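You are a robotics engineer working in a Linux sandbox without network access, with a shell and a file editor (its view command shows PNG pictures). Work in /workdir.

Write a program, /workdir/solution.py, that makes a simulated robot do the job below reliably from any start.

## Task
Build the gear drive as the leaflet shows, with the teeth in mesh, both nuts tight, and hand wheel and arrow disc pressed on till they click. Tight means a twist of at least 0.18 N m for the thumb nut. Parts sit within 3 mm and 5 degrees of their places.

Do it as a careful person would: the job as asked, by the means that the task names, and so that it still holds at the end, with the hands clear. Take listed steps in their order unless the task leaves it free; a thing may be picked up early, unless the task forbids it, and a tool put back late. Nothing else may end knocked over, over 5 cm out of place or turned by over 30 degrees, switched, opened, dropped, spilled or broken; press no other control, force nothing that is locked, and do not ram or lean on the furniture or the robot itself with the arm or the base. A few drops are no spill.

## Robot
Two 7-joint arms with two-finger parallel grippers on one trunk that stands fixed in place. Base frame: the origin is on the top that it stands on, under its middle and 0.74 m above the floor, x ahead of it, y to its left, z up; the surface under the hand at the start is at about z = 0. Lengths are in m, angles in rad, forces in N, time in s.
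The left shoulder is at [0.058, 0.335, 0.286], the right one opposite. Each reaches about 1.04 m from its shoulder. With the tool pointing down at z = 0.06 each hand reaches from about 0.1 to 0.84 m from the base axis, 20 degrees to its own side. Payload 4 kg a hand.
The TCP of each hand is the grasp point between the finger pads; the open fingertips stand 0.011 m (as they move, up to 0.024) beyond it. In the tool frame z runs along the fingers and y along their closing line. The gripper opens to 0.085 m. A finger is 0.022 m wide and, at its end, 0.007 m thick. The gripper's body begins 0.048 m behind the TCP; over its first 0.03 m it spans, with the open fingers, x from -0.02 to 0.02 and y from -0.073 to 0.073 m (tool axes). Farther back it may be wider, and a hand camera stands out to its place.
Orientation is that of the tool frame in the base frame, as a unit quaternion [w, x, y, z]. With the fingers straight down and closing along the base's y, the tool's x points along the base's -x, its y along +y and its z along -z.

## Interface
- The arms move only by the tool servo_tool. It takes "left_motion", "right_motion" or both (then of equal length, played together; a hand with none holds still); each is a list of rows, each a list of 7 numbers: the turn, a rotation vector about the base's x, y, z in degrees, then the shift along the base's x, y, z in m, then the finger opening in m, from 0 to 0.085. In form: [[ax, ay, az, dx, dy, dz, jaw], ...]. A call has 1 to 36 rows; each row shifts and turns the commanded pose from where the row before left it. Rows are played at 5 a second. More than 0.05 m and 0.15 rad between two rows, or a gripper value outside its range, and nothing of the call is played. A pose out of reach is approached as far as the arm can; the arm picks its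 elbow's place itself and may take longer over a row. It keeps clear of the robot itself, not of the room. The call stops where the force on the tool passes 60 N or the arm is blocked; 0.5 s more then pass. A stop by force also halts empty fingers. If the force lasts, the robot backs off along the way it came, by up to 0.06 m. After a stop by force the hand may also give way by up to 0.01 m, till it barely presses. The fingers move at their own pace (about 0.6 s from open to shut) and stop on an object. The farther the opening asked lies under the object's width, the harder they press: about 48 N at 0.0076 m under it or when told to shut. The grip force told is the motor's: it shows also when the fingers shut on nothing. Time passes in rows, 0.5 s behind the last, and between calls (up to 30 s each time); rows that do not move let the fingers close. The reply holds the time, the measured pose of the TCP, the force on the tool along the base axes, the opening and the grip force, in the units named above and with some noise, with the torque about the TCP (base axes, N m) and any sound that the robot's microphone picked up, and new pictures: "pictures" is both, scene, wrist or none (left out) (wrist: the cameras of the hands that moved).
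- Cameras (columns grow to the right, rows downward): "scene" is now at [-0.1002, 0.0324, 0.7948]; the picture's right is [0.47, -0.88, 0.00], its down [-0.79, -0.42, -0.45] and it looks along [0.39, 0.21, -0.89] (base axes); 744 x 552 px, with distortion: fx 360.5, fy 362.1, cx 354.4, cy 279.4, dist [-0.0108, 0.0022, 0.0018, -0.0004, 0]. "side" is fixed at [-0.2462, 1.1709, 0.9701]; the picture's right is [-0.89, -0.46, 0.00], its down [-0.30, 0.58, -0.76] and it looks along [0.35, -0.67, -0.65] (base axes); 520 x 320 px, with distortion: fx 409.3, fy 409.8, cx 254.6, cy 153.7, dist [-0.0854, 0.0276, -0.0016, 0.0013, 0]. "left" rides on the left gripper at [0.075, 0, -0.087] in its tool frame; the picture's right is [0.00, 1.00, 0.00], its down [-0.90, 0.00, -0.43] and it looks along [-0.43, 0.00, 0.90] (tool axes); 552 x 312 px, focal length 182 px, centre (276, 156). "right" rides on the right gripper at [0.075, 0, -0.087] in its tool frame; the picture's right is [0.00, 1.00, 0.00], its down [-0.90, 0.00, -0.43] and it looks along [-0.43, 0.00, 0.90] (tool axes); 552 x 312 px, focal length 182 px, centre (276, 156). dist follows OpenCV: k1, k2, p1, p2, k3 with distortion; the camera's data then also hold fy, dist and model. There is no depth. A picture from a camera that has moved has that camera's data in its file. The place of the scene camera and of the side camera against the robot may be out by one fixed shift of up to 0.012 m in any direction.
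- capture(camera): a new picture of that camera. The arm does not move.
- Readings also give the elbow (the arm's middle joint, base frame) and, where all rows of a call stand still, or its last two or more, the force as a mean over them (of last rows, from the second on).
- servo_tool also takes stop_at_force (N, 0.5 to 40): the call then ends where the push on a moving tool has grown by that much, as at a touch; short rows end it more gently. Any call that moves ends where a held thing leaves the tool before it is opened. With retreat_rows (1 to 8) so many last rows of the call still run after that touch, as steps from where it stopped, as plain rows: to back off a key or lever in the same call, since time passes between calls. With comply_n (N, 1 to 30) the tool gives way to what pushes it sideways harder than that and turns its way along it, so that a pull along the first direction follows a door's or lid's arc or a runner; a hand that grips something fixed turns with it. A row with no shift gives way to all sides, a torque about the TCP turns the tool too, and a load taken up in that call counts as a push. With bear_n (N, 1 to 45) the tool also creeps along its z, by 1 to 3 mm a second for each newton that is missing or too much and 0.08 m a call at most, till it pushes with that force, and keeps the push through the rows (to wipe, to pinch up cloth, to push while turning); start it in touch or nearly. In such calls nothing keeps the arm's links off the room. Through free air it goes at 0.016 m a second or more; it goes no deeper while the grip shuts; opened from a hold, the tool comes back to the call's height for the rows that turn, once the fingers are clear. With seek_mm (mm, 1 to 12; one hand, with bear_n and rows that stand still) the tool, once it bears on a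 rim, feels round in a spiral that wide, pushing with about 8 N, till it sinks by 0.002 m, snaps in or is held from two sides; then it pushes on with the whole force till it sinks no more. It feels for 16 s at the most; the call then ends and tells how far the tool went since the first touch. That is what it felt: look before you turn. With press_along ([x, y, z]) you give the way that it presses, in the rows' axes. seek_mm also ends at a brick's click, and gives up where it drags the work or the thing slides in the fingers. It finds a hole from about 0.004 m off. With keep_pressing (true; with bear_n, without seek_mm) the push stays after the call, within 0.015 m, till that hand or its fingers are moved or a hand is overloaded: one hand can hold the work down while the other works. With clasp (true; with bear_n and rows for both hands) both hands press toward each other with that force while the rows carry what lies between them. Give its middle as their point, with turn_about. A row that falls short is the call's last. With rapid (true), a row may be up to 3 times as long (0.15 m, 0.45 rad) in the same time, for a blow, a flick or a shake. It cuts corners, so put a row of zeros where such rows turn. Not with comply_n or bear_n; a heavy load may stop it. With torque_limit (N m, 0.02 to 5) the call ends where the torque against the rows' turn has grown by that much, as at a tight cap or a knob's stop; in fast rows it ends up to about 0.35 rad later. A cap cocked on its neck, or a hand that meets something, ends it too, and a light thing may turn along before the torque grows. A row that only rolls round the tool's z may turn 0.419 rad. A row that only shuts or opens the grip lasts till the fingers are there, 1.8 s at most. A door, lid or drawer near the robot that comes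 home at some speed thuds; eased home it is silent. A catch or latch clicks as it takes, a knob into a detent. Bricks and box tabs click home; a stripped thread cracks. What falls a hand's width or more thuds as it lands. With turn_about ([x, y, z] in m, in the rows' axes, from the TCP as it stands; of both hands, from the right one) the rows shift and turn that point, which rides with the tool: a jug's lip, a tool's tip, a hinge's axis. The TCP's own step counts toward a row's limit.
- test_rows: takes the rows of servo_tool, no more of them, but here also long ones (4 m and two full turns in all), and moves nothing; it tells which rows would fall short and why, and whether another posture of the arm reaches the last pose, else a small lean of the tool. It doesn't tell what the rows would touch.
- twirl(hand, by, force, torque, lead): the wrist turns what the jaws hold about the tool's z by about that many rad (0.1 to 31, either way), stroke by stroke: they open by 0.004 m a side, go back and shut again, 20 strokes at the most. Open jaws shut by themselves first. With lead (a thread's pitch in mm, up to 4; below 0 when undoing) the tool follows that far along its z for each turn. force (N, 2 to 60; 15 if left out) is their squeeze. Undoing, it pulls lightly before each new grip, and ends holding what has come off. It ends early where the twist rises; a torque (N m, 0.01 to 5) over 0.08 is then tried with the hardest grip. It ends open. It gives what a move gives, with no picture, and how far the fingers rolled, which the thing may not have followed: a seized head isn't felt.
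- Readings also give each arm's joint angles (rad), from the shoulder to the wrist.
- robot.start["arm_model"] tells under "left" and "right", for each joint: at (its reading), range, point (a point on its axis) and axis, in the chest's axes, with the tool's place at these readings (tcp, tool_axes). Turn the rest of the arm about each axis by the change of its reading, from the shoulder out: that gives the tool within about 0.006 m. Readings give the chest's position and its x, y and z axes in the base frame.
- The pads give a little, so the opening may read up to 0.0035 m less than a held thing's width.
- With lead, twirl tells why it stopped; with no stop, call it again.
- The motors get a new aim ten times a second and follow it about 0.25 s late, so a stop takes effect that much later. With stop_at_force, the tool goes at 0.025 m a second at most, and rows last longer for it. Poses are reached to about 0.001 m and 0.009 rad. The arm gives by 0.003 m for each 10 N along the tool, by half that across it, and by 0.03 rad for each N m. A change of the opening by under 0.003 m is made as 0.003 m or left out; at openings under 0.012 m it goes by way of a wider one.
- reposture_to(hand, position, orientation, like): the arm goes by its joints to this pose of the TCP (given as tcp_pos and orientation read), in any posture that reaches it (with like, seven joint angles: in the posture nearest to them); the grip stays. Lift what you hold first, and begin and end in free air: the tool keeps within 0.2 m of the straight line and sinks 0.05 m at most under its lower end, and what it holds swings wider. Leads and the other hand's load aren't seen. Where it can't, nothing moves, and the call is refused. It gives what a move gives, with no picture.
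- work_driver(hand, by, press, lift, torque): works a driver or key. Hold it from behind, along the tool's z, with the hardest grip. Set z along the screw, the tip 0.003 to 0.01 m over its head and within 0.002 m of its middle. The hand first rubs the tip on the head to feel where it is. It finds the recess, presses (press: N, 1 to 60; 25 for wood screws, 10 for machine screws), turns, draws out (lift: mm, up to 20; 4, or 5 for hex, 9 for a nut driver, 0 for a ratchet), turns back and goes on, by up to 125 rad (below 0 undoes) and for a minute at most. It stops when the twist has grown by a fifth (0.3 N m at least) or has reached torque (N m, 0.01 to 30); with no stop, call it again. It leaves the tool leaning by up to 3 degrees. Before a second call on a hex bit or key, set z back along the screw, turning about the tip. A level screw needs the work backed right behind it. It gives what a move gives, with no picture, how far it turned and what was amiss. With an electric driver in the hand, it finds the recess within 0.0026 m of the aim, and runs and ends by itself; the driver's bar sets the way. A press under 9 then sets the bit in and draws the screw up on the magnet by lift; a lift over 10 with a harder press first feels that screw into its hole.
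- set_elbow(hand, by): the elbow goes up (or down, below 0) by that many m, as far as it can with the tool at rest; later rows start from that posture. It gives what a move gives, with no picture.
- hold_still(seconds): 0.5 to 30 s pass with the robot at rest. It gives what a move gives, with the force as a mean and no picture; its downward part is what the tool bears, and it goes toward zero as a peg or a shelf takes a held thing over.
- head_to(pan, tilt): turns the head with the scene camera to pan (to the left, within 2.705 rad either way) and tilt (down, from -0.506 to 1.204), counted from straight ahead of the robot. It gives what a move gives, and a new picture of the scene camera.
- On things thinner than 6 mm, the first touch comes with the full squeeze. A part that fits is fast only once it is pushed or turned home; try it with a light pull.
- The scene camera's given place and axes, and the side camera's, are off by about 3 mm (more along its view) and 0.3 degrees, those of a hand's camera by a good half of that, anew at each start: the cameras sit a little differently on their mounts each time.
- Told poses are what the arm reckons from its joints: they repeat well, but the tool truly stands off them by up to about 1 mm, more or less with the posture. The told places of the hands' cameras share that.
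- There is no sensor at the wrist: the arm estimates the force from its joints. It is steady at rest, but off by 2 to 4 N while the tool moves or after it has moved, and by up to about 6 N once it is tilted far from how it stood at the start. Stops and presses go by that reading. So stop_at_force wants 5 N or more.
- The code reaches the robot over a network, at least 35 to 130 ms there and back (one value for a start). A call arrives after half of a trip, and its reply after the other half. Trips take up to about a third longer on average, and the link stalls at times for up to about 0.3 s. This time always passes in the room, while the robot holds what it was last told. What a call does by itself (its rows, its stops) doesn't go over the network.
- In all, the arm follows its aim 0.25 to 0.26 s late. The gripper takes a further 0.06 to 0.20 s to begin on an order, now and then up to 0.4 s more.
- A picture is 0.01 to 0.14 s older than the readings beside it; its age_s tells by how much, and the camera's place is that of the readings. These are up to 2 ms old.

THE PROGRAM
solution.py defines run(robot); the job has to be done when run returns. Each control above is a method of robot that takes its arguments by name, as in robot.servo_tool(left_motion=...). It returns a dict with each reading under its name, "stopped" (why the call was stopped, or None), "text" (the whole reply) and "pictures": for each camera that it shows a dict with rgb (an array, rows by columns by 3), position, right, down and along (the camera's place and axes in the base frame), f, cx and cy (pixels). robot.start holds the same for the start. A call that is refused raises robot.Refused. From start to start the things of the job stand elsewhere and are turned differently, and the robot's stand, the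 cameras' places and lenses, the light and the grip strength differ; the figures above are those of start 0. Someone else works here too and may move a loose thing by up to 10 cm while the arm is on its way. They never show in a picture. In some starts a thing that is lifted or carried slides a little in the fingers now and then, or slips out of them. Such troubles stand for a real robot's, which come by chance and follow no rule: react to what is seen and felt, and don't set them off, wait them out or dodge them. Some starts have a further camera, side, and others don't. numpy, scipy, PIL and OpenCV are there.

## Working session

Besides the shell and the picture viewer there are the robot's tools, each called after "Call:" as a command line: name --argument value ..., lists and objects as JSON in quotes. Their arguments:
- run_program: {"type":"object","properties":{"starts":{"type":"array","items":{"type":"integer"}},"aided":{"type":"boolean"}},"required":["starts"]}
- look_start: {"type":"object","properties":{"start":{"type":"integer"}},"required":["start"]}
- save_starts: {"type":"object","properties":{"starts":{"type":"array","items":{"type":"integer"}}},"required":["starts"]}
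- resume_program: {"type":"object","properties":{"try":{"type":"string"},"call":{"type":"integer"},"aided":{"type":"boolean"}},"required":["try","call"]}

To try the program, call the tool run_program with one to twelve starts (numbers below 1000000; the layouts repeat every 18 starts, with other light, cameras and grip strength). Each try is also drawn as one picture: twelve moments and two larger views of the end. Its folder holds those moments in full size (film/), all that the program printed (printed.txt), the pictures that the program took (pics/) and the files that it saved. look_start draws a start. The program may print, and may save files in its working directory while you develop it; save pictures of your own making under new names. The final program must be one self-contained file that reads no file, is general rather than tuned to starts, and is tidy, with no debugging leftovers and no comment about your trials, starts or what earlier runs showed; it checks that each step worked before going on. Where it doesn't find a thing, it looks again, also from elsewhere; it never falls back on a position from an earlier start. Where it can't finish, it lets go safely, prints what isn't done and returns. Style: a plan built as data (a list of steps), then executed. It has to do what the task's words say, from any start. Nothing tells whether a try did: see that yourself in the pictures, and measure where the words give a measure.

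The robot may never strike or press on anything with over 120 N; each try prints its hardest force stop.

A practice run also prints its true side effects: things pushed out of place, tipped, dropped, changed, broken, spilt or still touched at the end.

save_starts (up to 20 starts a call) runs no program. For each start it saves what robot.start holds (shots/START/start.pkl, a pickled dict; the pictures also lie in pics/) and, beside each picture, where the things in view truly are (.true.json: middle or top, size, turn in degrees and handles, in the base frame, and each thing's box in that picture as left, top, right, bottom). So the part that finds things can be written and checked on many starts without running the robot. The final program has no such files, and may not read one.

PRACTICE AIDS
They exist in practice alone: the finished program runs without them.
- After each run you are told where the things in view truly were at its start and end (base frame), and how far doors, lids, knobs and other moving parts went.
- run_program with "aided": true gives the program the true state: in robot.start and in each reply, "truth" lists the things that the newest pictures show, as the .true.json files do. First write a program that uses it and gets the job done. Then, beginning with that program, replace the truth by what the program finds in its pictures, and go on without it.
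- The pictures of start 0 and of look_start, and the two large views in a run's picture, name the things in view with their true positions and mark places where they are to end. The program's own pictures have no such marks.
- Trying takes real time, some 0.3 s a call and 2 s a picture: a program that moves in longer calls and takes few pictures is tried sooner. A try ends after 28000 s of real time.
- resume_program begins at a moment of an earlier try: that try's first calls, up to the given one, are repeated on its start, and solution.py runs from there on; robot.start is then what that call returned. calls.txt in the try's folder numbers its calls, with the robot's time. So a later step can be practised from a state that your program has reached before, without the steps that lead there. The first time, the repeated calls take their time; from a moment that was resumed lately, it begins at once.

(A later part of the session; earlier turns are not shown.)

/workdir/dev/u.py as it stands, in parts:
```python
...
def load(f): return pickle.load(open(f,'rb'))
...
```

```bash
cd /workdir && ls runs/009_start11 | head -20 && wc runs/009_start11/printed.txt && head -230 runs/009_start11/printed.txt | cut -c1-170
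```

```text
calls.txt
film
film.png
pics
printed.txt
solution.py
trace.pkl
v001.pkl
v002.pkl
v003.pkl
v004.pkl
v005.pkl
v006.pkl
v007.pkl
v008.pkl
v009.pkl
v010.pkl
v011.pkl
v012.pkl
v013.pkl
  393  5823 29667 runs/009_start11/printed.txt
[    0 c0 p0] == mount the short spacer at +20 mm
[    0 c0 p0]    hits []
[   11 c7 p3]    hits [(0.44, 184, 823), (0.42, -122, -322), (0.41, 507, -673), (0.88, 281, 48), (0.44, -120, -516), (0.39, 762, -300), (0.33, -126, 585), (0.31, 6, -9)]
[   11 c7 p3]    hits [(0.68, 172, 378), (0.55, 233, 310), (0.39, -17, 785), (0.44, 632, -635), (0.36, 618, -638), (0.86, 181, 387), (0.76, 244, 324), (0.63, -80, -540), 
[   27 c9 p3]    at right [282.6  80.5 133.7] [90.  0.] cost 0.07
[   27 c10 p4]    bed [271.5  47.3   0.3] -0.5504318092453654 0.3690281256430819 [np.float32(1.2946281), np.float32(-0.016673148)]
[   30 c12 p4]    at right [212.1  48.  120. ] [89.9  0. ] cost 0.00
[   32 c15 p5]    at right [332.1  46.9 120. ] [89.9  0. ] cost 0.00
[   38 c18 p6]    at right [330.9  46.5 120. ] [269.9   0. ] cost 0.47
[   41 c21 p7]    at right [210.9  47.7 120. ] [269.9   0. ] cost 0.00
[   41 c22 p8]    calibrated right [ 0.2 -0.8  0.3] [ 0. -0. -0.] share 0.36
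[   41 c22 p8]    vs truth [ 0.5 -0.1 -0.5] spin -0.5 lean 0/0 foot 0.0
[   44 c24 p8]    at right [220.8 332.6 140.2] [306.   0.] cost 0.23
[   44 c25 p9]    near [(0.87, 172, 379), (0.78, 233, 313), (0.34, 81, 296)] True
[   44 c25 p9]    resting level 0.0 flat 0.84 free 0.93 lean 9.9 [ 0.6 -0.9 -2.5]
[   44 c25 p9]    no route right [ 0.2  0.3  0.1 -0.9 -0. ] [ 0.2  0.4  0.1  5.7 -0.3]
[   44 c25 p9]    no route right [ 0.2  0.3  0.1 -0.9 -0. ] [ 0.2  0.4  0.1  6.  -0.3]
[   44 c25 p9]    no route right [ 0.2  0.3  0.1 -0.9 -0. ] [0.2 0.4 0.1 2.8 0.3]
[   50 c27 p9]    at right [182.4 373.7  61.6] [144.  15.] cost 0.92
[   50 c28 p10]    again [-0.1 -0.3] share 0.68
[   50 c28 p10]    resting level 0.0 flat 0.75 free 0.76 lean 2.0 [ 0.1  0.1 -0.3]
[   50 c28 p10]    vs truth [0.7 0.5 0. ] spin 0.0 lean 0/0 foot 0.0
[   53 c31 p11]    grip [ 4.9  0.  29.1] [ 4.6 -0.2 29.1] w 0.0177 share 0.54
[   58 c34 p11]    at right [294.4  46.4  87.3] [179.4  14.7] cost 0.09
[   58 c35 p12]    grip check [-0.3  0.   0.1] 0.0 w 0.0177 share 0.54
[   58 c35 p12]    vs truth [ 0.2  0.3 -0.8] spin -0.0 lean 1/0 foot 0.058
[   58 c35 p12]    bed check [0.1 0.1] -0.06 share 0.50
[   63 c37 p12]    lowered gap -0.1 [-0.7  0.6]
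[   65 c40 p13]    inspect [ 0.  -0.  -0.7] -0.0 share 0.58
[   65 c40 p13]    vs truth [ 0.5 -0.3 -0.7] spin 0.0 lean 0/0 foot 0.012
[   65 c40 p13] == mount the tall spacer at +60 mm
[   65 c40 p13]    hits [(0.56, -33, 526), (0.49, -50, 488), (0.43, -45, 501), (0.13, -39, 513), (0.45, 526, -635), (0.44, 42, -631), (0.43, 540, -634), (0.43, 56, -634),
[   72 c42 p13]    at right [134.  227.8 120. ] [288. -25.] cost 1.62
[   72 c43 p14]    near [(0.72, 112, 271)] True
[   72 c43 p14]    resting level 0.0 flat 0.63 free 0.70 lean 2.6 [-0.6 -0.1 -3. ]
[   77 c45 p14]    at right [130.  257.6  60.8] [144.  30.] cost 1.38
[   77 c46 p15]    again [-0.3 -0.5] share 0.41
[   77 c46 p15]    resting level 0.0 flat 0.48 free 0.55 lean 6.4 [-1.4  0.6  0.4]
[   77 c46 p15]    resting level 0.0 flat 0.49 free 0.55 lean 5.0 [-1.   0.4  0.4]
[   79 c48 p15]    at right [129.8 257.1  60.8] [143.6  30. ] cost 1.00
[   79 c49 p16]    again [-0.  -0.4] share 0.40
[   79 c49 p16]    resting level 0.0 flat 0.45 free 0.52 lean 6.1 [-1.2  0.9  0.4]
[   79 c49 p16]    vs truth [-0.5  0.3  0.3] spin -0.0 lean 6/0 foot 0.0
[   82 c52 p17]    grip [ 9.2  0.  29.5] [ 8.6  0.2 29.8] w 0.018 share 0.41
[   87 c55 p17]    at right [335.6  46.5  82.3] [180.2  23.7] cost 0.11
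[   87 c56 p18]    grip check [ 0.1 -0.3 -0. ] 0.0 w 0.018 share 0.54
[   87 c56 p18]    vs truth [-0.7 -0.3 -0.3] spin -0.0 lean 1/6 foot 0.049
[   87 c56 p18]    bed check [-0.8  0.1] -0.09 share 0.43
[   90 c58 p18]    lowered gap 34.3 [-0.5  0. ]
[   91 c59 p18]    lowered gap 34.8 [0.2 0.1]
[   92 c61 p19]    grip check [-0.1 -0.1  0. ] 0.0 w 0.018 share 0.57
[   92 c61 p19]    vs truth [-0.6  0.1  0.6] spin -0.0 lean 0/6 foot 0.05
[   92 c61 p19]    bed check [-0.4 -0.2] -0.08 share 0.39
[   95 c63 p19]    lowered gap 22.9 [-2.4  0. ]
[   96 c64 p19]    lowered gap 22.6 [-2.4 -0.2]
[   97 c66 p20]    grip check [ 0.1 -0.1 -0. ] 0.0 w 0.018 share 0.58
[   97 c66 p20]    vs truth [-1.1 -0.4 -0.1] spin -0.0 lean 0/5 foot 0.051
[   97 c66 p20]    bed check [-0.8 -0.2] -0.15 share 0.47
[   99 c68 p20]    lowered gap 34.6 [ 1.9 -0.3]
[  100 c69 p20]    lowered gap 34.6 [ 1.9 -0.1]
[  101 c71 p21]    grip check [ 0.2  0.  -0.1] 0.0 w 0.018 share 0.54
[  101 c71 p21]    vs truth [-0.9 -0.1  0.6] spin -0.0 lean 0/4 foot 0.05
[  101 c71 p21]    bed check [-0.7 -0.2] -0.12 share 0.46
[  104 c73 p21]    lowered gap 34.1 [-0.4 -1.4]
[  105 c74 p21]    lowered gap 18.4 [-1.7 -0.1]
[  106 c76 p22]    grip check [ 0.  0. -0.] 0.0 w 0.018 share 0.57
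[  106 c76 p22]    vs truth [-0.1  0.3 -0.3] spin -0.0 lean 0/3 foot 0.052
[  106 c76 p22]    bed check [-0.4 -0.3] -0.22 share 0.45
[  109 c78 p22]    lowered gap 34.5 [0.3 1.2]
[  110 c79 p22]    lowered gap 34.5 [0.3 1.4]
mount the tall spacer at +60 mm: the tall spacer does not go down
[  111 c80 p22] == mount the tall spacer at +60 mm
[  114 c83 p22]    at right [203.9 175.   65.8] [180.7  23.7] cost -0.28
[  122 c89 p23]    at right [132.5 175.6 137.7] [180.   0.] cost 0.13
[  122 c90 p24]    near [(0.73, 201, 175), (0.72, 200, 176), (0.77, 203, 174), (0.76, 203, 176)] True
[  122 c90 p24]    resting level 0.0 flat 0.67 free 0.88 lean 4.3 [-0.9 -0.7 -4.4]
[  124 c92 p24]    at right [201.6 175.7  63.3] [180.   0.] cost 0.00
[  124 c93 p25]    again [-0.7  0.3] share 0.51
[  124 c93 p25]    resting level 0.0 flat 0.53 free 0.66 lean 4.7 [-1.2 -0.1 -1.1]
[  124 c93 p25]    vs truth [ 0.5 -0.2  0. ] spin -0.0 lean 0/0 foot 0.0
[  128 c96 p26]    grip [-0.   0.  27.9] [-0.4 -0.1 27.9] w 0.018 share 0.54
[  132 c99 p26]    at right [331.8  46.3  79.4] [179.3  -0.1] cost 0.00
[  132 c100 p27]    grip check [ 0. -0.  0.] 0.0 w 0.018 share 0.41
[  132 c100 p27]    vs truth [0.  0.3 0.3] spin 0.0 lean 1/0 foot 0.051
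[  132 c100 p27]    bed check [-0.6 -0.5] -0.13 share 0.40
[  136 c102 p27]    lowered gap 0.3 [ 0.1 -0.4]
[  139 c105 p28]    inspect [-0.  -0.  -2.6] 0.0 share 0.36
[  139 c105 p28]    vs truth [-0.5  0.4 -2.6] spin -0.0 lean 0/0 foot 0.012
[  139 c105 p28] == mount the red pinion at -60 mm
[  139 c105 p28]    hits [(0.8, 417, 376), (0.94, 432, 391)]
[  151 c109 p28]    at left [272.1  79.2 133.5] [89.5  0. ] cost 0.41
[  151 c110 p29]    bed [270.1  46.7  -1.7] -0.5539420747378874 0.581497633067201 [np.float32(-0.009783626), np.float32(1.5585217)]
[  154 c112 p29]    at left [210.4  47.2 120. ] [89.5  0. ] cost 0.00
[  156 c115 p30]    at left [330.4  46.1 120. ] [89.5  0. ] cost 0.00
[  162 c118 p31]    at left [329.8  46.1 120. ] [269.5   0. ] cost 0.47
[  165 c121 p32]    at left [209.8  47.3 120. ] [269.5   0. ] cost 0.00
[  165 c122 p33]    calibrated left [-1.8 -0.2 -1.8] [ 0. -0. -0.] share 0.57
[  165 c122 p33]    vs truth [ 1.  -0.1 -0.5] spin 0.4 lean 0/0 foot 0.0
[  168 c124 p33]    at left [432.5 323.8 140. ] [270.   0.] cost 0.13
[  168 c125 p34]    near [(0.89, 415, 379)] True
[  168 c125 p34]    resting level 0.005 flat 0.67 free 0.69 lean 1.7 [-0.3 -0.  -1.7]
[  170 c127 p34]    at left [415.5 379.7  81.3] [264.   0.] cost 0.02
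[  170 c128 p35]    again [0.4 0.1] share 0.60
[  170 c128 p35]    resting level 0.005 flat 0.62 free 0.64 lean 1.2 [-0.1 -0.1 -0.8]
[  170 c128 p35]    vs truth [ 0.7 -0.1 -0.5] spin -0.1 lean 0/0 foot 0.005
[  174 c131 p36]    grip [-0.1  0.  41.3] [ 0.3  0.2 41.3] w 0.0148 share 0.54
[  179 c134 p36]    at left [211.8  46.7  82.8] [178.4  -0. ] cost 0.24
[  179 c135 p37]    grip check [-0.1 -0.   0. ] 0.1 w 0.0148 share 0.58
[  179 c135 p37]    vs truth [ 0.3 -0.4  0. ] spin 0.3 lean 0/0 foot 0.041
[  179 c135 p37]    bed check [-0.1  0.2] -0.00 share 0.71
[  183 c137 p37]    lowered gap 0.1 [-0.3  0.2]
[  185 c140 p38]    inspect [-0.   0.   0.2] 0.3 share 0.68
[  185 c140 p38]    vs truth [ 0.  -0.5 -0.3] spin 0.7 lean 0/0 foot 0.012
[  185 c140 p38] == mount the yellow double gear at -20 mm
[  185 c140 p38]    hits [(0.93, 346, 308)]
[  190 c142 p38]    at left [279.4 309.1 140. ] [180.   0.] cost 0.14
[  190 c143 p39]    near [(0.98, 330, 299)] True
[  190 c143 p39]    resting level 0.005 flat 0.86 free 0.86 lean 0.9 [-0.2 -0.2 -1. ]
[  193 c145 p39]    at left [330.9 300.1  61.4] [126.   0.] cost 0.14
[  193 c146 p40]    again [ 0.  -0.1] share 0.82
[  193 c146 p40]    resting level 0.005 flat 0.83 free 0.83 lean 0.2 [-0.   0.  -0.1]
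[  193 c146 p40]    vs truth [ 0.9  0.  -0.5] spin 0.0 lean 0/0 foot 0.005
[  196 c149 p41]    grip [-0.9  0.  21.4] [-0.8 -0.1 21.4] w 0.0536 share 0.75
[  201 c152 p41]    at left [252.7  45.9  79.4] [175.7  -0.2] cost 0.20
[  201 c153 p42]    grip check [-0. -0. -0.] 0.0 w 0.0536 share 0.78
[  201 c153 p42]    vs truth [ 0.5 -0.7  0.3] spin 0.5 lean 0/0 foot 0.058
[  201 c153 p42]    bed check [0.3 0.1] 0.07 share 0.77
[  205 c155 p42]    lowered gap 0.4 [-0.3  0.2]
[  208 c158 p43]    inspect [-0.  -0.  -0.8] -0.1 share 0.72
[  208 c158 p43]    vs truth [ 0.  -0.9 -1.3] spin 0.6 lean 0/0 foot 0.012
[  208 c158 p43] == mount the short spacer at -20 mm
[  208 c158 p43]    hits [(0.68, 172, 378), (0.55, 233, 310), (0.39, -17, 785), (0.44, 632, -635), (0.36, 618, -638), (0.86, 181, 387), (0.76, 244, 324), (0.63, -80, -540
[  220 c162 p43]    at right [204.1 270.6 140.2] [234.   0.] cost 0.45
[  220 c163 p44]    near [(0.86, 232, 314)] True
[  220 c163 p44]    resting level 0.005 flat 0.78 free 0.86 lean 10.2 [-0.7  0.7 -2. ]
[  222 c165 p44]    at right [232.7 315.8  65.8] [198.   0.] cost 0.14
[  222 c166 p45]    again [-0. -0.] share 0.67
[  222 c166 p45]    resting level 0.005 flat 0.70 free 0.77 lean 3.9 [-0.   0.4 -0.2]
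[  222 c166 p45]    vs truth [ 0.8 -0.2  0. ] spin 0.0 lean 0/0 foot 0.005
[  226 c169 p46]    grip [-0.3  0.  25.6] [-0.7  0.3 25.6] w 0.018 share 0.43
[  230 c172 p46]    at right [252.1  47.4  83.6] [179.2  -0.2] cost 0.19
[  230 c173 p47]    grip check [-0.5 -0.5 -0. ] 0.0 w 0.018 share 0.69
[  230 c173 p47]    vs truth [ 0.3  0.5 -0. ] spin -0.0 lean 0/0 foot 0.058
[  230 c173 p47]    bed check [ 0.1 -0.4] -0.14 share 0.62
[  233 c175 p47]    lowered gap 19.7 [-0.1  0.5]
[  235 c176 p47]    lowered gap 0.0 [ 0.1 -0.1]
[  237 c179 p48]    inspect [ 0.  -0.  -0.9] -0.0 share 0.56
[  237 c179 p48]    vs truth [-0.5  0.1 -0.9] spin -0.0 lean 0/0 foot 0.031
[  237 c179 p48] == mount the green double gear at +20 mm
[  237 c179 p48]    hits [(0.85, 327, 377), (0.87, 339, 393)]
[  247 c183 p48]    at left [318.5 329.  140. ] [252.   0.] cost 0.15
[  247 c184 p49]    near [(0.99, 325, 381)] True
[  247 c184 p49]    resting level 0.005 flat 0.69 free 0.73 lean 1.3 [-0.3 -0.4 -1.9]
[  249 c186 p49]    at left [325.7 381.8  61.4] [252.1   0. ] cost 0.00
[  249 c187 p50]    again [-0.1  0.1] share 0.67
[  249 c187 p50]    resting level 0.005 flat 0.68 free 0.68 lean 0.4 [-0.1 -0.2 -0.2]
[  249 c187 p50]    vs truth [ 0.7 -0.2 -0.5] spin 0.1 lean 0/0 foot 0.005
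[  253 c190 p51]    grip [-0.2  0.  22.3] [-0.4 -0.1 22.3] w 0.0536 share 0.66
[  254 c192 p51]    test_rows: [ 0.3  0.   0.  -3.  -0. ] left hand would fall short: row 9, 10, 11, 12 (row 9: joint 1 at its end (1 is at the shoulder); short by 0.018 
[  254 c193 p51]    test_rows: [ 0.3  0.   0.  -3.  -0. ] left hand would fall short: row 12, 13, 14, 15 (row 12: joint 1 at its end (1 is at the shoulder); short by 0.02
[  259 c195 p51]    at left [292.4  45.6  80.3] [185.3  -0. ] cost 0.28
[  259 c196 p52]    grip check [-0. -0.  0.] 0.0 w 0.0536 share 0.70
[  259 c196 p52]    vs truth [-0.2 -0.1 -0.4] spin -0.5 lean 0/0 foot 0.058
[  259 c196 p52]    bed check [0.2 0.2] -0.06 share 0.73
[  263 c198 p52]    lowered gap -0.4 [-0.4  0.1]
[  266 c201 p53]    inspect [ 0.  -0.  -1.1] 0.1 share 0.75
[  266 c201 p53]    vs truth [ 0.  -0.3 -1.6] spin -0.4 lean 0/0 foot 0.022
[  266 c201 p53] == mount the blue gear at +60 mm
[  266 c201 p53]    hits [(0.95, 432, 310)]
[  271 c203 p53]    at left [365.4 310.9 140. ] [180.   0.] cost 0.15
[  271 c204 p54]    near [(0.97, 415, 301)] True
[  271 c204 p54]    resting level 0.005 flat 0.79 free 0.83 lean 8.3 [-0.9  0.3 -0.6]
[  274 c206 p54]    at left [413.3 303.9  61.4] [144.   0.] cost 0.78
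[  274 c207 p55]    again [0.1 0.2] share 0.69
[  274 c207 p55]    resting level 0.005 flat 0.73 free 0.73 lean 0.5 [-0.  0.  0.]
[  274 c207 p55]    vs truth [ 0.8  0.2 -0.5] spin 0.1 lean 0/0 foot 0.005
[  277 c210 p56]    grip [ 2.6  0.  21.5] [ 2.6 -0.1 21.5] w 0.0536 share 0.63
[  281 c213 p56]    at left [329.5  45.   73. ] [182.9  -0. ] cost 0.16
[  281 c214 p57]    grip check [-0.1 -0.   0. ] 0.0 w 0.0536 share 0.69
[  281 c214 p57]    vs truth [ 1.  -0.5  0.2] spin -0.2 lean 1/0 foot 0.051
[  281 c214 p57]    bed check [0.2 0.2] -0.13 share 0.59
[  284 c216 p57]    lowered gap 0.2 [-0.2 -0.2]
[  287 c219 p58]    inspect [ 0. -0. -1.] 0.2 share 0.69
[  287 c219 p58]    vs truth [ 0.   0.3 -1.5] spin -0.1 lean 0/0 foot 0.032
[  287 c219 p58] == mount the bridge bar at +0 mm
[  287 c219 p58]    hits [(0.5, 226, 787), (0.36, 573, -652), (0.82, 357, -252), (0.64, 522, -15), (0.38, 738, 543), (0.32, 519, 177)]
[  301 c221 p58]    at left [ 357.3 -184.6  150.5] [90.  0.] cost 0.38
[  301 c222 p59]    near [(0.92, 344, -246)] True
[  301 c222 p59]    resting level 0.013000000000000001 flat 0.80 free 0.86 lean 0.3 [-0.  -0.1  1. ]
[  306 c224 p59]    at left [ 345.6 -246.8   71.3] [0.1 0. ] cost 0.24
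[  306 c225 p60]    again [0.1 0.3] share 0.80
[  306 c225 p60]    resting level 0.013000000000000001 flat 0.78 free 0.85 lean 0.6 [-0.2 -0.1  0.7]
[  306 c225 p60]    vs truth [ 0.6 -0.7  0. ] spin 0.1 lean 0/0 foot 0.013
[  309 c228 p61]    grip [-0.8  0.  23.3] [-0.7 -0.2 23.3] w 0.0261 share 0.79
[  314 c231 p61]    at left [271.2  46.1  90.3] [-0.5  0.2] cost 0.01
[  314 c232 p62]    grip check [ 0. -0. -0.] 0.0 w 0.0261 share 0.78
[  314 c232 p62]    vs truth [ 0.4 -0.4 -0.4] spin -0.4 lean 0/0 foot 0.066
[  314 c232 p62]    bed check [0.7 0.2] -0.01 share 0.82
[  317 c234 p62]    lowered gap -0.1 [-0.6  0. ]
[  319 c237 p63]    inspect [-0.   0.   0.2] 0.1 share 0.67
[  319 c237 p63]    vs truth [ 1.  -0.1  0.2] spin -0.4 lean 0/0 foot 0.043
[  319 c237 p63] == mount the thumb nut at -110 mm
[  319 c237 p63]    hits [(0.2, -36, 522), (0.09, -45, 502), (0.07, -49, 495), (0.09, 60, -634), (0.09, 512, -637), (0.08, 526, -634), (0.05, 65, -635), (0.31, 482, -641)
[  324 c239 p63]    at left [ 209.5 -156.4  140. ] [0. 0.] cost 0.13
[  324 c240 p64]    near [(0.9, 131, -151), (0.9, 87, -205)] True
[  324 c240 p64]    resting level 0.0 flat 0.93 free 0.93 lean 1.1 [-0.2 -0.1 -0.1]
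[  326 c242 p64]    at left [ 131.6 -152.6   62.8] [0. 0.] cost 0.00
[  326 c243 p65]    again [-0.2  0. ] share 0.56
[  326 c243 p65]    resting level 0.0 flat 0.71 free 0.72 lean 5.9 [-1.   0.3 -0.1]
[  326 c243 p65]    vs truth [ 0.5 -0.6 -0.5] spin -0.0 lean 0/0 foot 0.0
[  329 c246 p66]    grip [ 0.  0. 28.] [-0.3  0.1 28. ] w 0.0261 share 0.33
[  333 c249 p66]    at left [161.8  46.9  95. ] [-0.6 -0.1] cost 0.00
[  333 c250 p67]    grip check [0.1 0.1 0. ] 0.0 w 0.0261 share 0.39
[  333 c250 p67]    vs truth [ 0.2 -0.3  0.3] spin 0.0 lean 0/0 foot 0.067
[  333 c250 p67]    bed check [0.7 0.1] -0.01 share 0.60
[  336 c252 p67]    lowered gap -0.1 [-0.2  0.2]
[  338 c255 p68]    inspect [ 0.  0. -1.] 0.0 share 0.53
[  338 c255 p68]    vs truth [ 1.  -1.  -0.5] spin -0.0 lean 0/0 foot 0.055
[  338 c255 p68] == tighten the thumb nut at -110 mm
[  347 c258 p68]    at left [162.   47.  111.8] [630.   0.] cost -54.74
[  347 c259 p69]    bed check [ 1.1 -0.6] -0.12 share 0.64
[  357 c263 p69]    stroke 0 318 w 0.0261 twist 0.09 [-1.9, 4.2, -0.5] None
[  369 c267 p69]    stroke 1 318 w 0.0261 twist -0.07 [-2.2, 2.9, 1.1] None
[  382 c271 p69]    stroke 2 318 w 0.0261 twist 0.06 [-2.0, 4.3, 0.2] None
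[  394 c275 p69]    stroke 3 318 w 0.0255 twist 0.05 [-1.9, 1.2, 2.7] None
[  406 c279 p69]    stroke 4 318 w 0.0255 twist 0.03 [-1.8, 2.7, 1.0] None
[  422 c292 p69]    twists [0.13, 0.11, 0.06, 0.04, 0.0, 0.05, 0.02, 0.0]
[  422 c292 p69]    stroke 5 318 w 0.0255 twist 0.0 [-0.6, 0.2, 0.6] False
tighten the thumb nut at -110 mm: row 1 steps farther than a row can; nothing moved
[  423 c293 p69] == tighten the thumb nut at -110 mm
```

View /workdir/runs/009_start11/film.png

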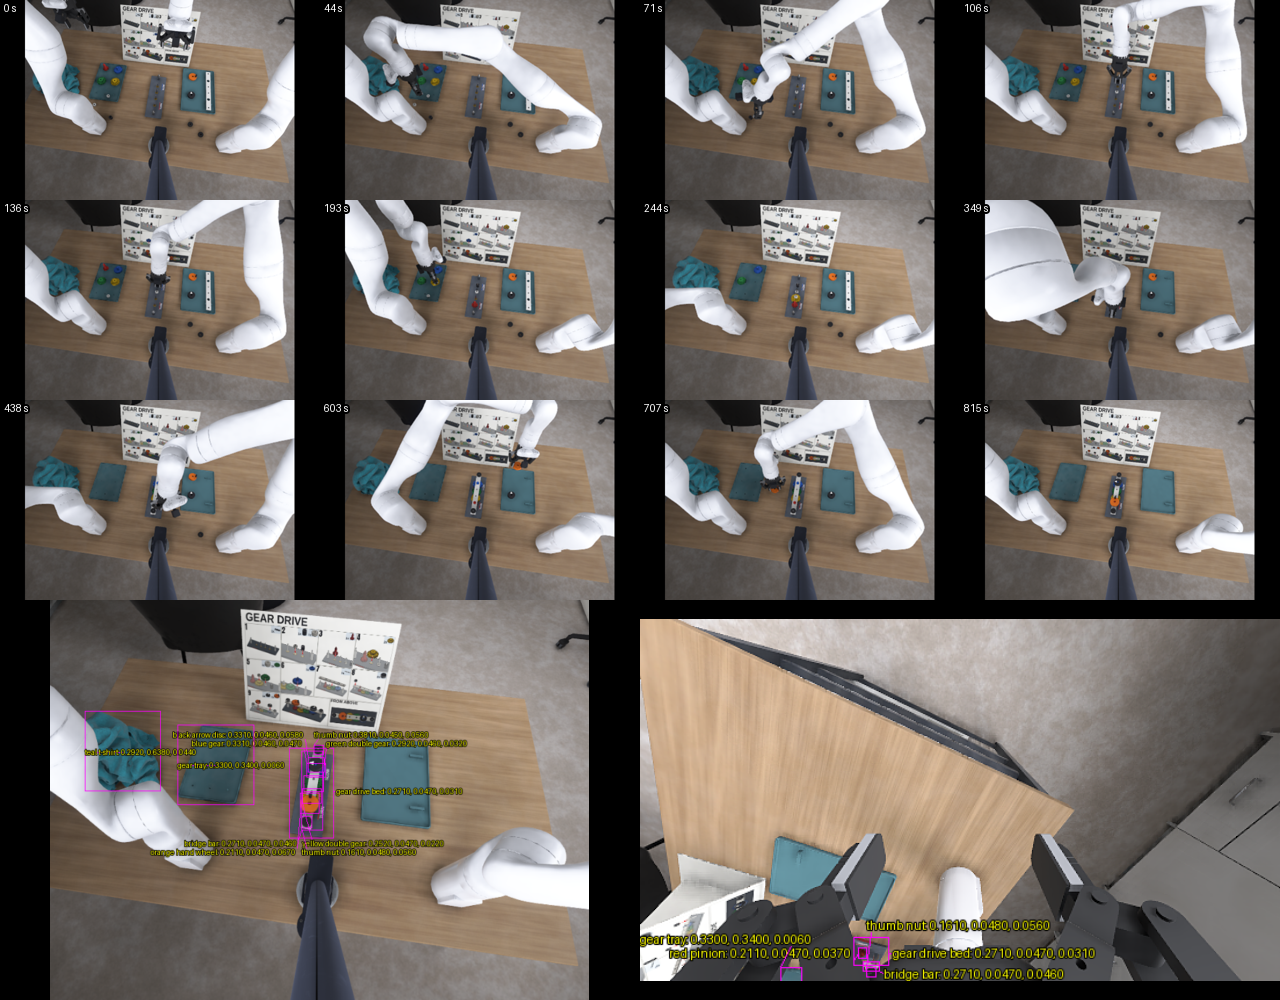

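```bash
cd /workdir && sed -n 230,360p runs/009_start11/printed.txt | cut -c1-170
```

```text
[  423 c293 p69] == tighten the thumb nut at -110 mm
[  440 c299 p69]    at right [161.5  47.9 111.8] [414.   0.] cost -35.97
[  440 c300 p70]    bed check [0.9 0.6] -0.24 share 0.41
[  450 c304 p70]    stroke 0 318 w 0.0255 twist 0.01 [2.1, -0.5, 3.5] None
[  464 c313 p70]    twists [0.14, 0.36, 0.24, 0.34]
[  464 c313 p70]    stroke 1 318 w 0.0255 twist 0.34 [-0.2, 0.1, -0.8] True
[  466 c316 p71]    inspect [ 0.  -0.  -2.2] 0.0 share 0.48
[  466 c316 p71]    vs truth [ 0.5 -0.1 -1.7] spin -0.0 lean 0/0 foot 0.049
[  466 c316 p71] == mount the thumb nut at +110 mm
[  466 c316 p71]    hits [(0.2, -36, 522), (0.09, -45, 502), (0.07, -49, 495), (0.09, 60, -634), (0.09, 512, -637), (0.08, 526, -634), (0.05, 65, -635), (0.31, 482, -641)
[  472 c319 p71]    test_rows: [ 0.1 -0.2  0.1  2.2 -0. ] left hand would fall short: row 9, 10, 11, 12, 13, 14, 15, 16, 17, 18, 19, 20, 21, 22, 23, 24, 25 (row 9: the ar
[  480 c321 p71]    at left [  56.2 -156.9  140. ] [126.   0.] cost 0.45
[  480 c322 p72]    near [(0.89, 85, -207)] True
[  480 c322 p72]    resting level 0.0 flat 0.86 free 0.97 lean 5.5 [-1.   0.6 -0. ]
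[  482 c324 p72]    at left [  78.5 -197.8   63.7] [126. -15.] cost 0.50
[  482 c325 p73]    again [-0.2  0.5] share 0.66
[  482 c325 p73]    resting level 0.0 flat 0.71 free 0.82 lean 5.5 [-0.8  0.5  0.5]
[  482 c325 p73]    vs truth [ 0.4 -0.2 -0.5] spin -0.0 lean 0/0 foot 0.0
[  485 c328 p74]    grip [-5.2  0.  29.2] [-5.2 -0.1 29.2] w 0.0261 share 0.51
[  490 c331 p74]    at left [379.5  44.7  96.6] [179.7 -15. ] cost 0.14
[  490 c332 p75]    grip check [-0.1 -0.  -0. ] 0.0 w 0.0261 share 0.41
[  490 c332 p75]    vs truth [ 1.1 -0.   0.1] spin 0.0 lean 1/0 foot 0.066
[  490 c332 p75]    bed check [-0.6 -0.4] -0.01 share 0.92
[  493 c334 p75]    lowered gap -0.1 [-0.3 -0.2]
[  495 c337 p76]    inspect [-0.  -0.  -0.3] 0.0 share 0.51
[  495 c337 p76]    vs truth [ 1.  -0.2  0.2] spin 0.0 lean 0/0 foot 0.055
[  495 c337 p76] == tighten the thumb nut at +110 mm
[  499 c339 p76]    at left [382.   44.8 111.8] [654.   0.] cost -56.77
[  499 c340 p77]    bed check [ 0.4 -0.1] -0.24 share 0.46
[  508 c344 p77]    stroke 0 312 w 0.0261 twist 0.02 [-1.5, 0.9, 1.1] None
[  520 c348 p77]    stroke 1 312 w 0.0261 twist -0.06 [-3.3, 2.3, 0.8] None
[  532 c352 p77]    stroke 2 312 w 0.0255 twist 0.01 [-3.0, 1.7, -0.5] None
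[  544 c356 p77]    stroke 3 312 w 0.0255 twist -0.01 [-4.1, 1.3, -0.2] None
[  555 c360 p77]    stroke 4 312 w 0.0255 twist -0.09 [-2.8, 1.7, -0.2] None
[  567 c364 p77]    stroke 5 312 w 0.0255 twist 0.05 [-3.0, 2.9, 0.8] None
[  588 c377 p77]    twists [0.05, 0.03, -0.08, -0.12, -0.03, 0.24, 0.31, 0.32]
[  588 c377 p77]    stroke 6 312 w 0.0252 twist 0.32 [1.5, 1.6, 0.8] True
[  590 c380 p78]    inspect [ 0.  -0.  -0.8] 0.0 share 0.49
[  590 c380 p78]    vs truth [ 1.  -0.2 -0.3] spin -0.0 lean 0/0 foot 0.049
[  590 c380 p78] == mount the hand wheel at -60 mm
[  590 c380 p78]    hits [(0.89, 445, -157)]
[  595 c382 p78]    at left [ 512.7 -158.2  140. ] [0. 0.] cost 0.14
[  595 c383 p79]    near [(0.92, 425, -155), (0.92, 425, -154)] True
[  595 c383 p79]    resting level 0.005 flat 0.87 free 0.91 lean 1.5 [ 0.2  0.1 -0.9]
[  597 c385 p79]    at left [ 425.2 -155.7   63.1] [0.8 0. ] cost 0.00
[  597 c386 p80]    again [ 0.1 -0.3] share 0.78
[  597 c386 p80]    resting level 0.005 flat 0.80 free 0.84 lean 0.3 [ 0.2 -0.  -0.7]
[  597 c386 p80]    vs truth [ 0.1 -0.8  0. ] spin 1.2 lean 0/0 foot 0.005
[  601 c389 p81]    grip [-0.6  0.  23.1] [-0.6 -0.1 23.1] w 0.0481 share 0.71
[  606 c392 p81]    at left [ 124.4 -124.9   58.1] [358.6   0. ] cost 0.14
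[  613 c398 p82]    at left [ 192.4 -125.3  137.5] [0. 0.] cost 0.14
[  613 c399 p83]    near [(0.95, 124, -125), (0.95, 124, -124), (0.93, 125, -125), (0.93, 124, -124)] True
[  613 c399 p83]    resting level 0.0 flat 0.83 free 0.86 lean 1.1 [ 0.   0.2 -1.6]
[  615 c401 p83]    at left [ 124.2 -125.7   58.1] [-0.4  0. ] cost 0.00
[  615 c402 p84]    again [ 0.1 -0.1] share 0.69
[  615 c402 p84]    resting level 0.0 flat 0.75 free 0.76 lean 0.2 [ 0.2  0.  -0.7]
[  615 c402 p84]    vs truth [ 0.2 -0.7  0. ] spin 1.4 lean 0/0 foot 0.0
[  618 c405 p85]    grip [-0.2  0.  24.1] [ 0.1 -0.2 24.1] w 0.0481 share 0.64
[  622 c408 p85]    at left [   0.  -174.8   59.1] [359.3   0.2] cost 0.21
[  630 c414 p86]    at left [  67.4 -175.3  137.5] [0. 0.] cost 0.14
[  630 c415 p87]    near [(0.92, 0, -174), (0.93, 0, -174), (0.92, 0, -174), (0.93, 0, -174)] True
[  630 c415 p87]    resting level 0.0 flat 0.84 free 0.88 lean 1.9 [ 0.3  0.2 -2.1]
[  632 c417 p87]    at left [   0.4 -174.9   58.1] [-0.9  0. ] cost 0.00
[  632 c418 p88]    again [0.  0.1] share 0.69
[  632 c418 p88]    resting level 0.0 flat 0.75 free 0.76 lean 0.2 [ 0.1 -0.  -0.4]
[  632 c418 p88]    vs truth [-0.5 -0.9  0. ] spin 1.5 lean 0/0 foot 0.0
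[  635 c421 p89]    grip [-0.  0. 23.] [ 0.2 -0.1 23. ] w 0.0481 share 0.65
[  639 c424 p89]    at left [ 125.2 -124.9   58. ] [359.6   0. ] cost -0.16
mount the hand wheel at -60 mm: no arm can bring the hand wheel to its place
[  645 c428 p90] == mount the hand wheel at -60 mm
[  657 c432 p90]    at right [104.7 -60.6 137.7] [108.   0.] cost 0.15
[  657 c433 p91]    near [(0.96, 125, -124), (0.96, 125, -124), (0.95, 125, -124), (0.95, 125, -124)] True
[  657 c433 p91]    resting level 0.0 flat 0.80 free 0.81 lean 0.4 [-0.  -0.1  0.2]
[  661 c435 p91]    at right [ 135.8 -121.7   59. ] [197.6  15. ] cost 0.73
[  661 c436 p92]    again [0.1 0.4] share 0.54
[  661 c436 p92]    resting level 0.0 flat 0.64 free 0.69 lean 1.5 [ 0.  -0.1 -0.9]
[  661 c436 p92]    vs truth [ 0.3 -0.1  0. ] spin 1.1 lean 0/0 foot 0.0
[  665 c439 p93]    grip [ 4.3  0.  25.8] [ 4.5 -0.  25.8] w 0.0481 share 0.40
[  670 c442 p93]    at right [102.1 175.7  61.1] [199.1  14.8] cost 0.20
[  677 c448 p94]    at right [ 35.6 154.7 137.7] [198.   0.] cost 0.14
[  677 c449 p95]    near [(0.95, 100, 175), (0.94, 99, 175), (0.96, 100, 175), (0.95, 99, 175)] True
[  677 c449 p95]    resting level 0.0 flat 0.76 free 0.82 lean 0.2 [-0.   0.1 -2.2]
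[  679 c451 p95]    at right [ 99.9 175.   58.1] [199.1   0. ] cost 0.00
[  679 c452 p96]    again [ 0.1 -0.1] share 0.60
[  679 c452 p96]    resting level 0.0 flat 0.65 free 0.68 lean 1.8 [ 0.2  0.1 -0.4]
[  679 c452 p96]    vs truth [-0.1  0.1  0. ] spin 0.8 lean 0/0 foot 0.0
[  682 c455 p97]    grip [-0.5  0.  22.2] [-0.9 -0.1 22.2] w 0.0481 share 0.49
[  687 c458 p97]    at right [425.9 175.2  57.2] [199.3  -0. ] cost 0.25
[  694 c464 p98]    at right [360.6 154.7 137.7] [198.   0.] cost 0.14
[  694 c465 p99]    near [(0.95, 425, 175), (0.94, 425, 174), (0.94, 425, 175), (0.95, 425, 175)] True
[  694 c465 p99]    resting level 0.0 flat 0.83 free 0.87 lean 1.6 [-0.2 -0.2 -1.1]
[  697 c467 p99]    at right [425.6 174.9  58.1] [197.7   0. ] cost 0.00
[  697 c468 p100]    again [-0.2 -0.2] share 0.57
[  697 c468 p100]    resting level 0.0 flat 0.67 free 0.69 lean 2.1 [ 0.2 -0.4 -0.3]
[  697 c468 p100]    vs truth [0.5 0.1 0. ] spin -0.5 lean 0/0 foot 0.0
[  700 c471 p101]    grip [-0.1  0.  23.4] [-0.1  0.2 23.4] w 0.0476 share 0.47
[  704 c474 p101]    at right [300.1 175.2  58.4] [199.8   0. ] cost -0.35
mount the hand wheel at -60 mm: no arm can bring the hand wheel to its place
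[  710 c478 p102] == mount the hand wheel at -60 mm
[  711 c480 p102]    at right [235.6 154.7 137.7] [198.   0.] cost 0.14
[  711 c481 p103]    near [(0.95, 300, 175), (0.95, 299, 175), (0.96, 300, 175), (0.95, 299, 175)] True
[  711 c481 p103]    resting level 0.0 flat 0.82 free 0.84 lean 0.8 [-0.1 -0.1 -0.8]
[  713 c483 p103]    at right [299.9 175.1  58.1] [201.3   0. ] cost 0.01
[  713 c484 p104]    again [-0.1 -0.2] share 0.63
[  713 c484 p104]    resting level 0.0 flat 0.69 free 0.72 lean 1.9 [ 0.2 -0.2 -0.2]
[  713 c484 p104]    vs truth [ 0.9  0.2 -0. ] spin -0.1 lean 0/0 foot 0.0
[  717 c487 p105]    grip [-0.5  0.  23.2] [-0.1  0.1 23.2] w 0.0481 share 0.55
[  721 c490 p105]    at right [175.1 175.1  58.2] [201.   -0.1] cost -0.29
[  728 c496 p106]    at right [110.6 154.7 137.7] [198.   0.] cost 0.14
[  728 c497 p107]    near [(0.95, 175, 175), (0.95, 175, 175), (0.94, 174, 175), (0.96, 175, 175)] True
[  728 c497 p107]    resting level 0.0 flat 0.79 free 0.84 lean 1.4 [-0.  -0.3 -1.7]
[  730 c499 p107]    at right [175.2 175.1  58.1] [200.5   0. ] cost 0.01
[  730 c500 p108]    again [-0.3 -0.3] share 0.63
[  730 c500 p108]    resting level 0.0 flat 0.68 free 0.71 lean 1.5 [ 0.2 -0.2 -0.2]
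[  730 c500 p108]    vs truth [0.1 0.3 0. ] spin 0.8 lean 0/0 foot 0.0
[  733 c503 p109]    grip [-0.2  0.  23. ] [-0.7  0.1 23. ] w 0.0481 share 0.51
[  737 c506 p109]    at right [ 25.5 150.3  58. ] [199.4  -0.2] cost -0.06
[  746 c512 p110]    at right [ 24.4  82.5 137.7] [270.   0.] cost 0.32
[  746 c513 p111]    near [(0.94, 25, 150), (0.95, 25, 150), (0.94, 25, 150), (0.93, 26, 150)] True
[  746 c513 p111]    resting level 0.0 flat 0.85 free 0.86 lean 0.6 [-0.1  0.1 -0.3]
[  748 c515 p111]    at right [ 25.5 150.5  58.1] [-87.1   0. ] cost 0.01
[  748 c516 p112]    again [ 0.2 -0.2] share 0.60
[  748 c516 p112]    resting level 0.0 flat 0.71 free 0.70 lean 0.7 [ 0.  -0.2 -0.1]
[  748 c516 p112]    vs truth [0.3 0.5 0. ] spin 1.0 lean 0/0 foot 0.0
[  751 c519 p113]    grip [-0.3  0.  22.8] [ 0.2 -0.3 22.8] w 0.0481 share 0.49
[  757 c522 p113]    at right [211.9  47.7  89.8] [ 1.2 -0.4] cost 0.26
[  757 c523 p114]    grip check [-0.4  0.1 -0. ] 0.4 w 0.0481 share 0.53
[  757 c523 p114]    vs truth [-0.   0.3  0. ] spin -0.0 lean 0/0 foot 0.067
[  757 c523 p114]    bed check [0.  0.2] -0.35 share 0.50
[  760 c525 p114]    lowered gap -0.1 [-0.1 -0.2]
[  762 c528 p115]    inspect [-0.   0.  -0.7] 0.5 share 0.62
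```

```bash
cd /workdir && cat dev/fing.py dev/u.py dev/build.py dev/ed.py dev/mont.py dev/show.py; python - <<'E'
import pickle
for s in range(18):
    import json,glob
    f=glob.glob(f'/workdir/shots/{s}/pics/*.true.json')
    T={}
    for x in f:
        d=json.load(open(x))
        d=d if isinstance(d,list) else d.get('things',d)
        for t in d:
            T[(t['name'],tuple(t.get('centre',t.get('middle',[0]))))]=t
    print(s,[(k[0],k[1],t.get('tilt')) for k,t in T.items() if t.get('tilt',0)>1 and 'leaf' not in k[0] and 'shirt' not in k[0]])
E
```

```text
def fingertip(width):
    """How far the fingertips stand beyond the TCP at an opening."""
    return np.sqrt(0.0571 ** 2 - (width / 2 - 0.0049) ** 2) - 0.0327
def gripper_blocks(width):
    tip, y = fingertip(width), width / 2
    pad = [(0.011, y + 0.001, tip), (0.011, y + 0.008, tip), (0.011, y + 0.001, tip - 0.038), (0.011, y + 0.016, tip - 0.03)]
    link = [(0.0135, y + 0.006, tip - 0.038), (0.008, y + 0.029, tip - 0.036), (0.0195, y + 0.003, tip - 0.046),(0.0195, 0.008, -0.08), (0.008, 0.075, -0.075)]
    palm = [(0.014, 0, -0.048), (0.014, 0.04, -0.048), (0.04, 0, -0.08), (0.04, 0.04, -0.08)]
    return [np.array([(sx * a, sy * b, c) for a, b, c in block for sx in (-1, 1)]) for block in (pad, link, palm) for sy in (-1, 1)]
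def tool(l,p):
    h=min(('left','right'),key=lambda h:length(np.array(l[h+'_tcp_pos'])-p['position']))
    T=np.eye(4); T[:3,3]=l[h+'_tcp_pos']; T[:3,:3]=Rotation.from_quat(np.roll(l[h+'_orientation'],-1)).as_matrix(); return h,T
def hview(f):
    p,l=load(f'/workdir/runs/{f}.pkl'); v=View(p); h,T=tool(l,p); m=np.zeros(v.hidden.shape,np.uint8)
    for b in gripper_blocks(l[h+'_width']): cv2.fillConvexPoly(m,cv2.convexHull(np.int32(v.project(carry(T,b)).round())),1)
    v.hidden=m>0; v.l=l; v.h=h; v.T=T; v.raw=p['rgb']; return v
def truth(l,n): return [frame(*t['centre'][:2],t['foot_top_z'][0],t['yaw']*DEG) for t in l['truth'] if n in t['name']]
def overlay(v,shape,place,size=300,others=()):
    P,W=shape.edges(carry(np.linalg.inv(place),v.eye),v.focal[0]); P=carry(place,P); q=v.project(P)
    ok=v.read(~v.covered(others),P[None])[0]>0.9
    qq=q[ok] if ok.sum()>3 else q
    c=(qq.min(0)+qq.max(0))/2; r=(qq.max(0)-qq.min(0)).max()/2+10; s=size/2/r
    im=cv2.warpAffine(np.uint8(255*(v.raw[...,::-1]/255)**0.7),np.array([[s,0,size/2-s*c[0]],[0,s,size/2-s*c[1]]]),(size,size),flags=cv2.INTER_CUBIC)
    for a in q[ok]: cv2.circle(im,tuple(np.int32(((a-c)*s+size/2)*16)),14,(255,0,255),-1,cv2.LINE_AA,4)
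    return im
import numpy as np, cv2, pickle
from scipy.spatial.transform import Rotation as Rot
def load(f): return pickle.load(open(f,'rb'))
def proj(pic,P):
    d=np.asarray(P,float)-pic['position']
    z=d@pic['along']
    return np.stack([pic['cx']+pic['f']*(d@pic['right'])/z,pic['cy']+pic['f']*(d@pic['down'])/z],-1)
def ortho(pic,c,ex,ey,sx,sy,res):
    u=np.arange(-sx,sx,res); v=np.arange(sy,-sy,-res)
    U,V=np.meshgrid(u,v)
    P=np.array(c)+U[...,None]*np.array(ex)+V[...,None]*np.array(ey)
    q=(proj(pic,P)-0.5).astype(np.float32)
    im=cv2.remap(pic['rgb'][...,::-1].copy(),q[...,0],q[...,1],cv2.INTER_CUBIC)
    for x in np.arange(-20,21)*0.01:
        if abs(x)<sx:
            i=int((x+sx)/res); im[::4,i]=(0,255,255); cv2.putText(im,f'{x*1000:.0f}',(i+2,10),0,0.35,(0,255,255),1)
        if abs(x)<sy:
            i=int((sy-x)/res); im[i,::4]=(0,255,255); cv2.putText(im,f'{x*1000:.0f}',(2,i-2),0,0.35,(0,255,255),1)
    return im
def tile(ims,cols):
    h=max(i.shape[0] for i in ims); w=max(i.shape[1] for i in ims)
    W=np.zeros((h*((len(ims)+cols-1)//cols),w*cols,3),np.uint8)
    for k,i in enumerate(ims): W[k//cols*h:k//cols*h+i.shape[0],k%cols*w:k%cols*w+i.shape[1]]=i
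    return W
import json
def pj(pic,P):
    R=np.array([pic['right'],pic['down'],pic['along']]); c=(np.array(P,float)-pic['position'])@R.T
    K=np.array([[pic['f'],0,pic['cx']],[0,pic.get('fy',pic['f']),pic['cy']],[0,0,1]])
    return cv2.projectPoints(c,np.zeros(3),np.zeros(3),K,np.array(pic.get('dist',np.zeros(5)),float))[0][:,0]
def things(s):
    out={}
    for c in ['scene','left','right','side']:
        try: j=json.load(open(f'/workdir/shots/{s%18}/pics/000_{c}.true.json'))
        except FileNotFoundError: continue
        for t in j['things']: out[(t['name'],tuple(t['centre']))]=t
    return list(out.values())
import sys,glob
src=''.join(open(f).read() for f in sorted(glob.glob('/workdir/dev/src/*.py')))
if 'final' in sys.argv: src=''.join(l for l in src.splitlines(True) if not l.rstrip().endswith('#DEV'))
else: src+=open('/workdir/dev/instr.py').read()+''.join(open(a).read() for a in sys.argv[1:])
open('/workdir/solution.py','w').write(src); compile(src,'solution.py','exec'); print(len(src.splitlines()),'lines')
import glob
def sub(a,b):
    F=[f for f in glob.glob('/workdir/dev/src/*.py') if a in open(f).read()]
    assert len(F)==1,(a,F); s=open(F[0]).read(); assert s.count(a)==1,(a,s.count(a)); open(F[0],'w').write(s.replace(a,b))
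def span(a,z,b):
    F=[f for f in glob.glob('/workdir/dev/src/*.py') if a in open(f).read()]
    assert len(F)==1,(a,F); s=open(F[0]).read(); i=s.index(a); j=s.index(z,i+1) if z else len(s); open(F[0],'w').write(s[:i]+b+s[j:])
import sys,cv2,numpy as np
# mont.py out cols scale rot files...
out,cols,sc,rot=sys.argv[1],int(sys.argv[2]),float(sys.argv[3]),int(sys.argv[4])
ims=[]
for f in sys.argv[5:]:
    crop=None
    if ':' in f: f,c=f.split(':'); crop=list(map(int,c.split(',')))
    im=cv2.imread(f)
    if crop: im=im[crop[1]:crop[3],crop[0]:crop[2]]
    if rot: im=im[::-1,::-1]
    im=cv2.resize(im,None,fx=sc,fy=sc,interpolation=cv2.INTER_CUBIC)
    cv2.putText(im,f.split('/')[-1][:-4],(3,12),0,0.45,(0,255,255),1)
    ims.append(im)
h=max(i.shape[0] for i in ims); w=max(i.shape[1] for i in ims)
W=np.zeros((h*((len(ims)+cols-1)//cols),w*cols,3),np.uint8)
for k,i in enumerate(ims): W[k//cols*h:k//cols*h+i.shape[0],k%cols*w:k%cols*w+i.shape[1]]=i
cv2.imwrite(out,W)
import numpy as np
PAL=dict(wood=(90,140,190),grey=(128,128,128),tray=(140,140,40),cloth=(255,255,0),blue=(255,0,0),green=(0,200,0),red=(0,0,255),yellow=(0,255,255),orange=(0,128,255),white=(255,255,255),black=(0,0,0))
def classes(v):
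    im=np.zeros(v.rgb.shape,np.uint8)
    for k,c in PAL.items(): im[v.colours[k]]=c
    return im
0 []
1 []
2 [('thumb nut', (0.248, 0.091, 0.014), 9)]
3 [('thumb nut', (0.194, -0.204, 0.01), 26)]
4 []
5 []
6 []
7 []
8 []
9 []
10 [('thumb nut', (0.22, -0.276, 0.013), 8)]
11 []
12 []
13 []
14 []
15 []
16 []
17 []
```

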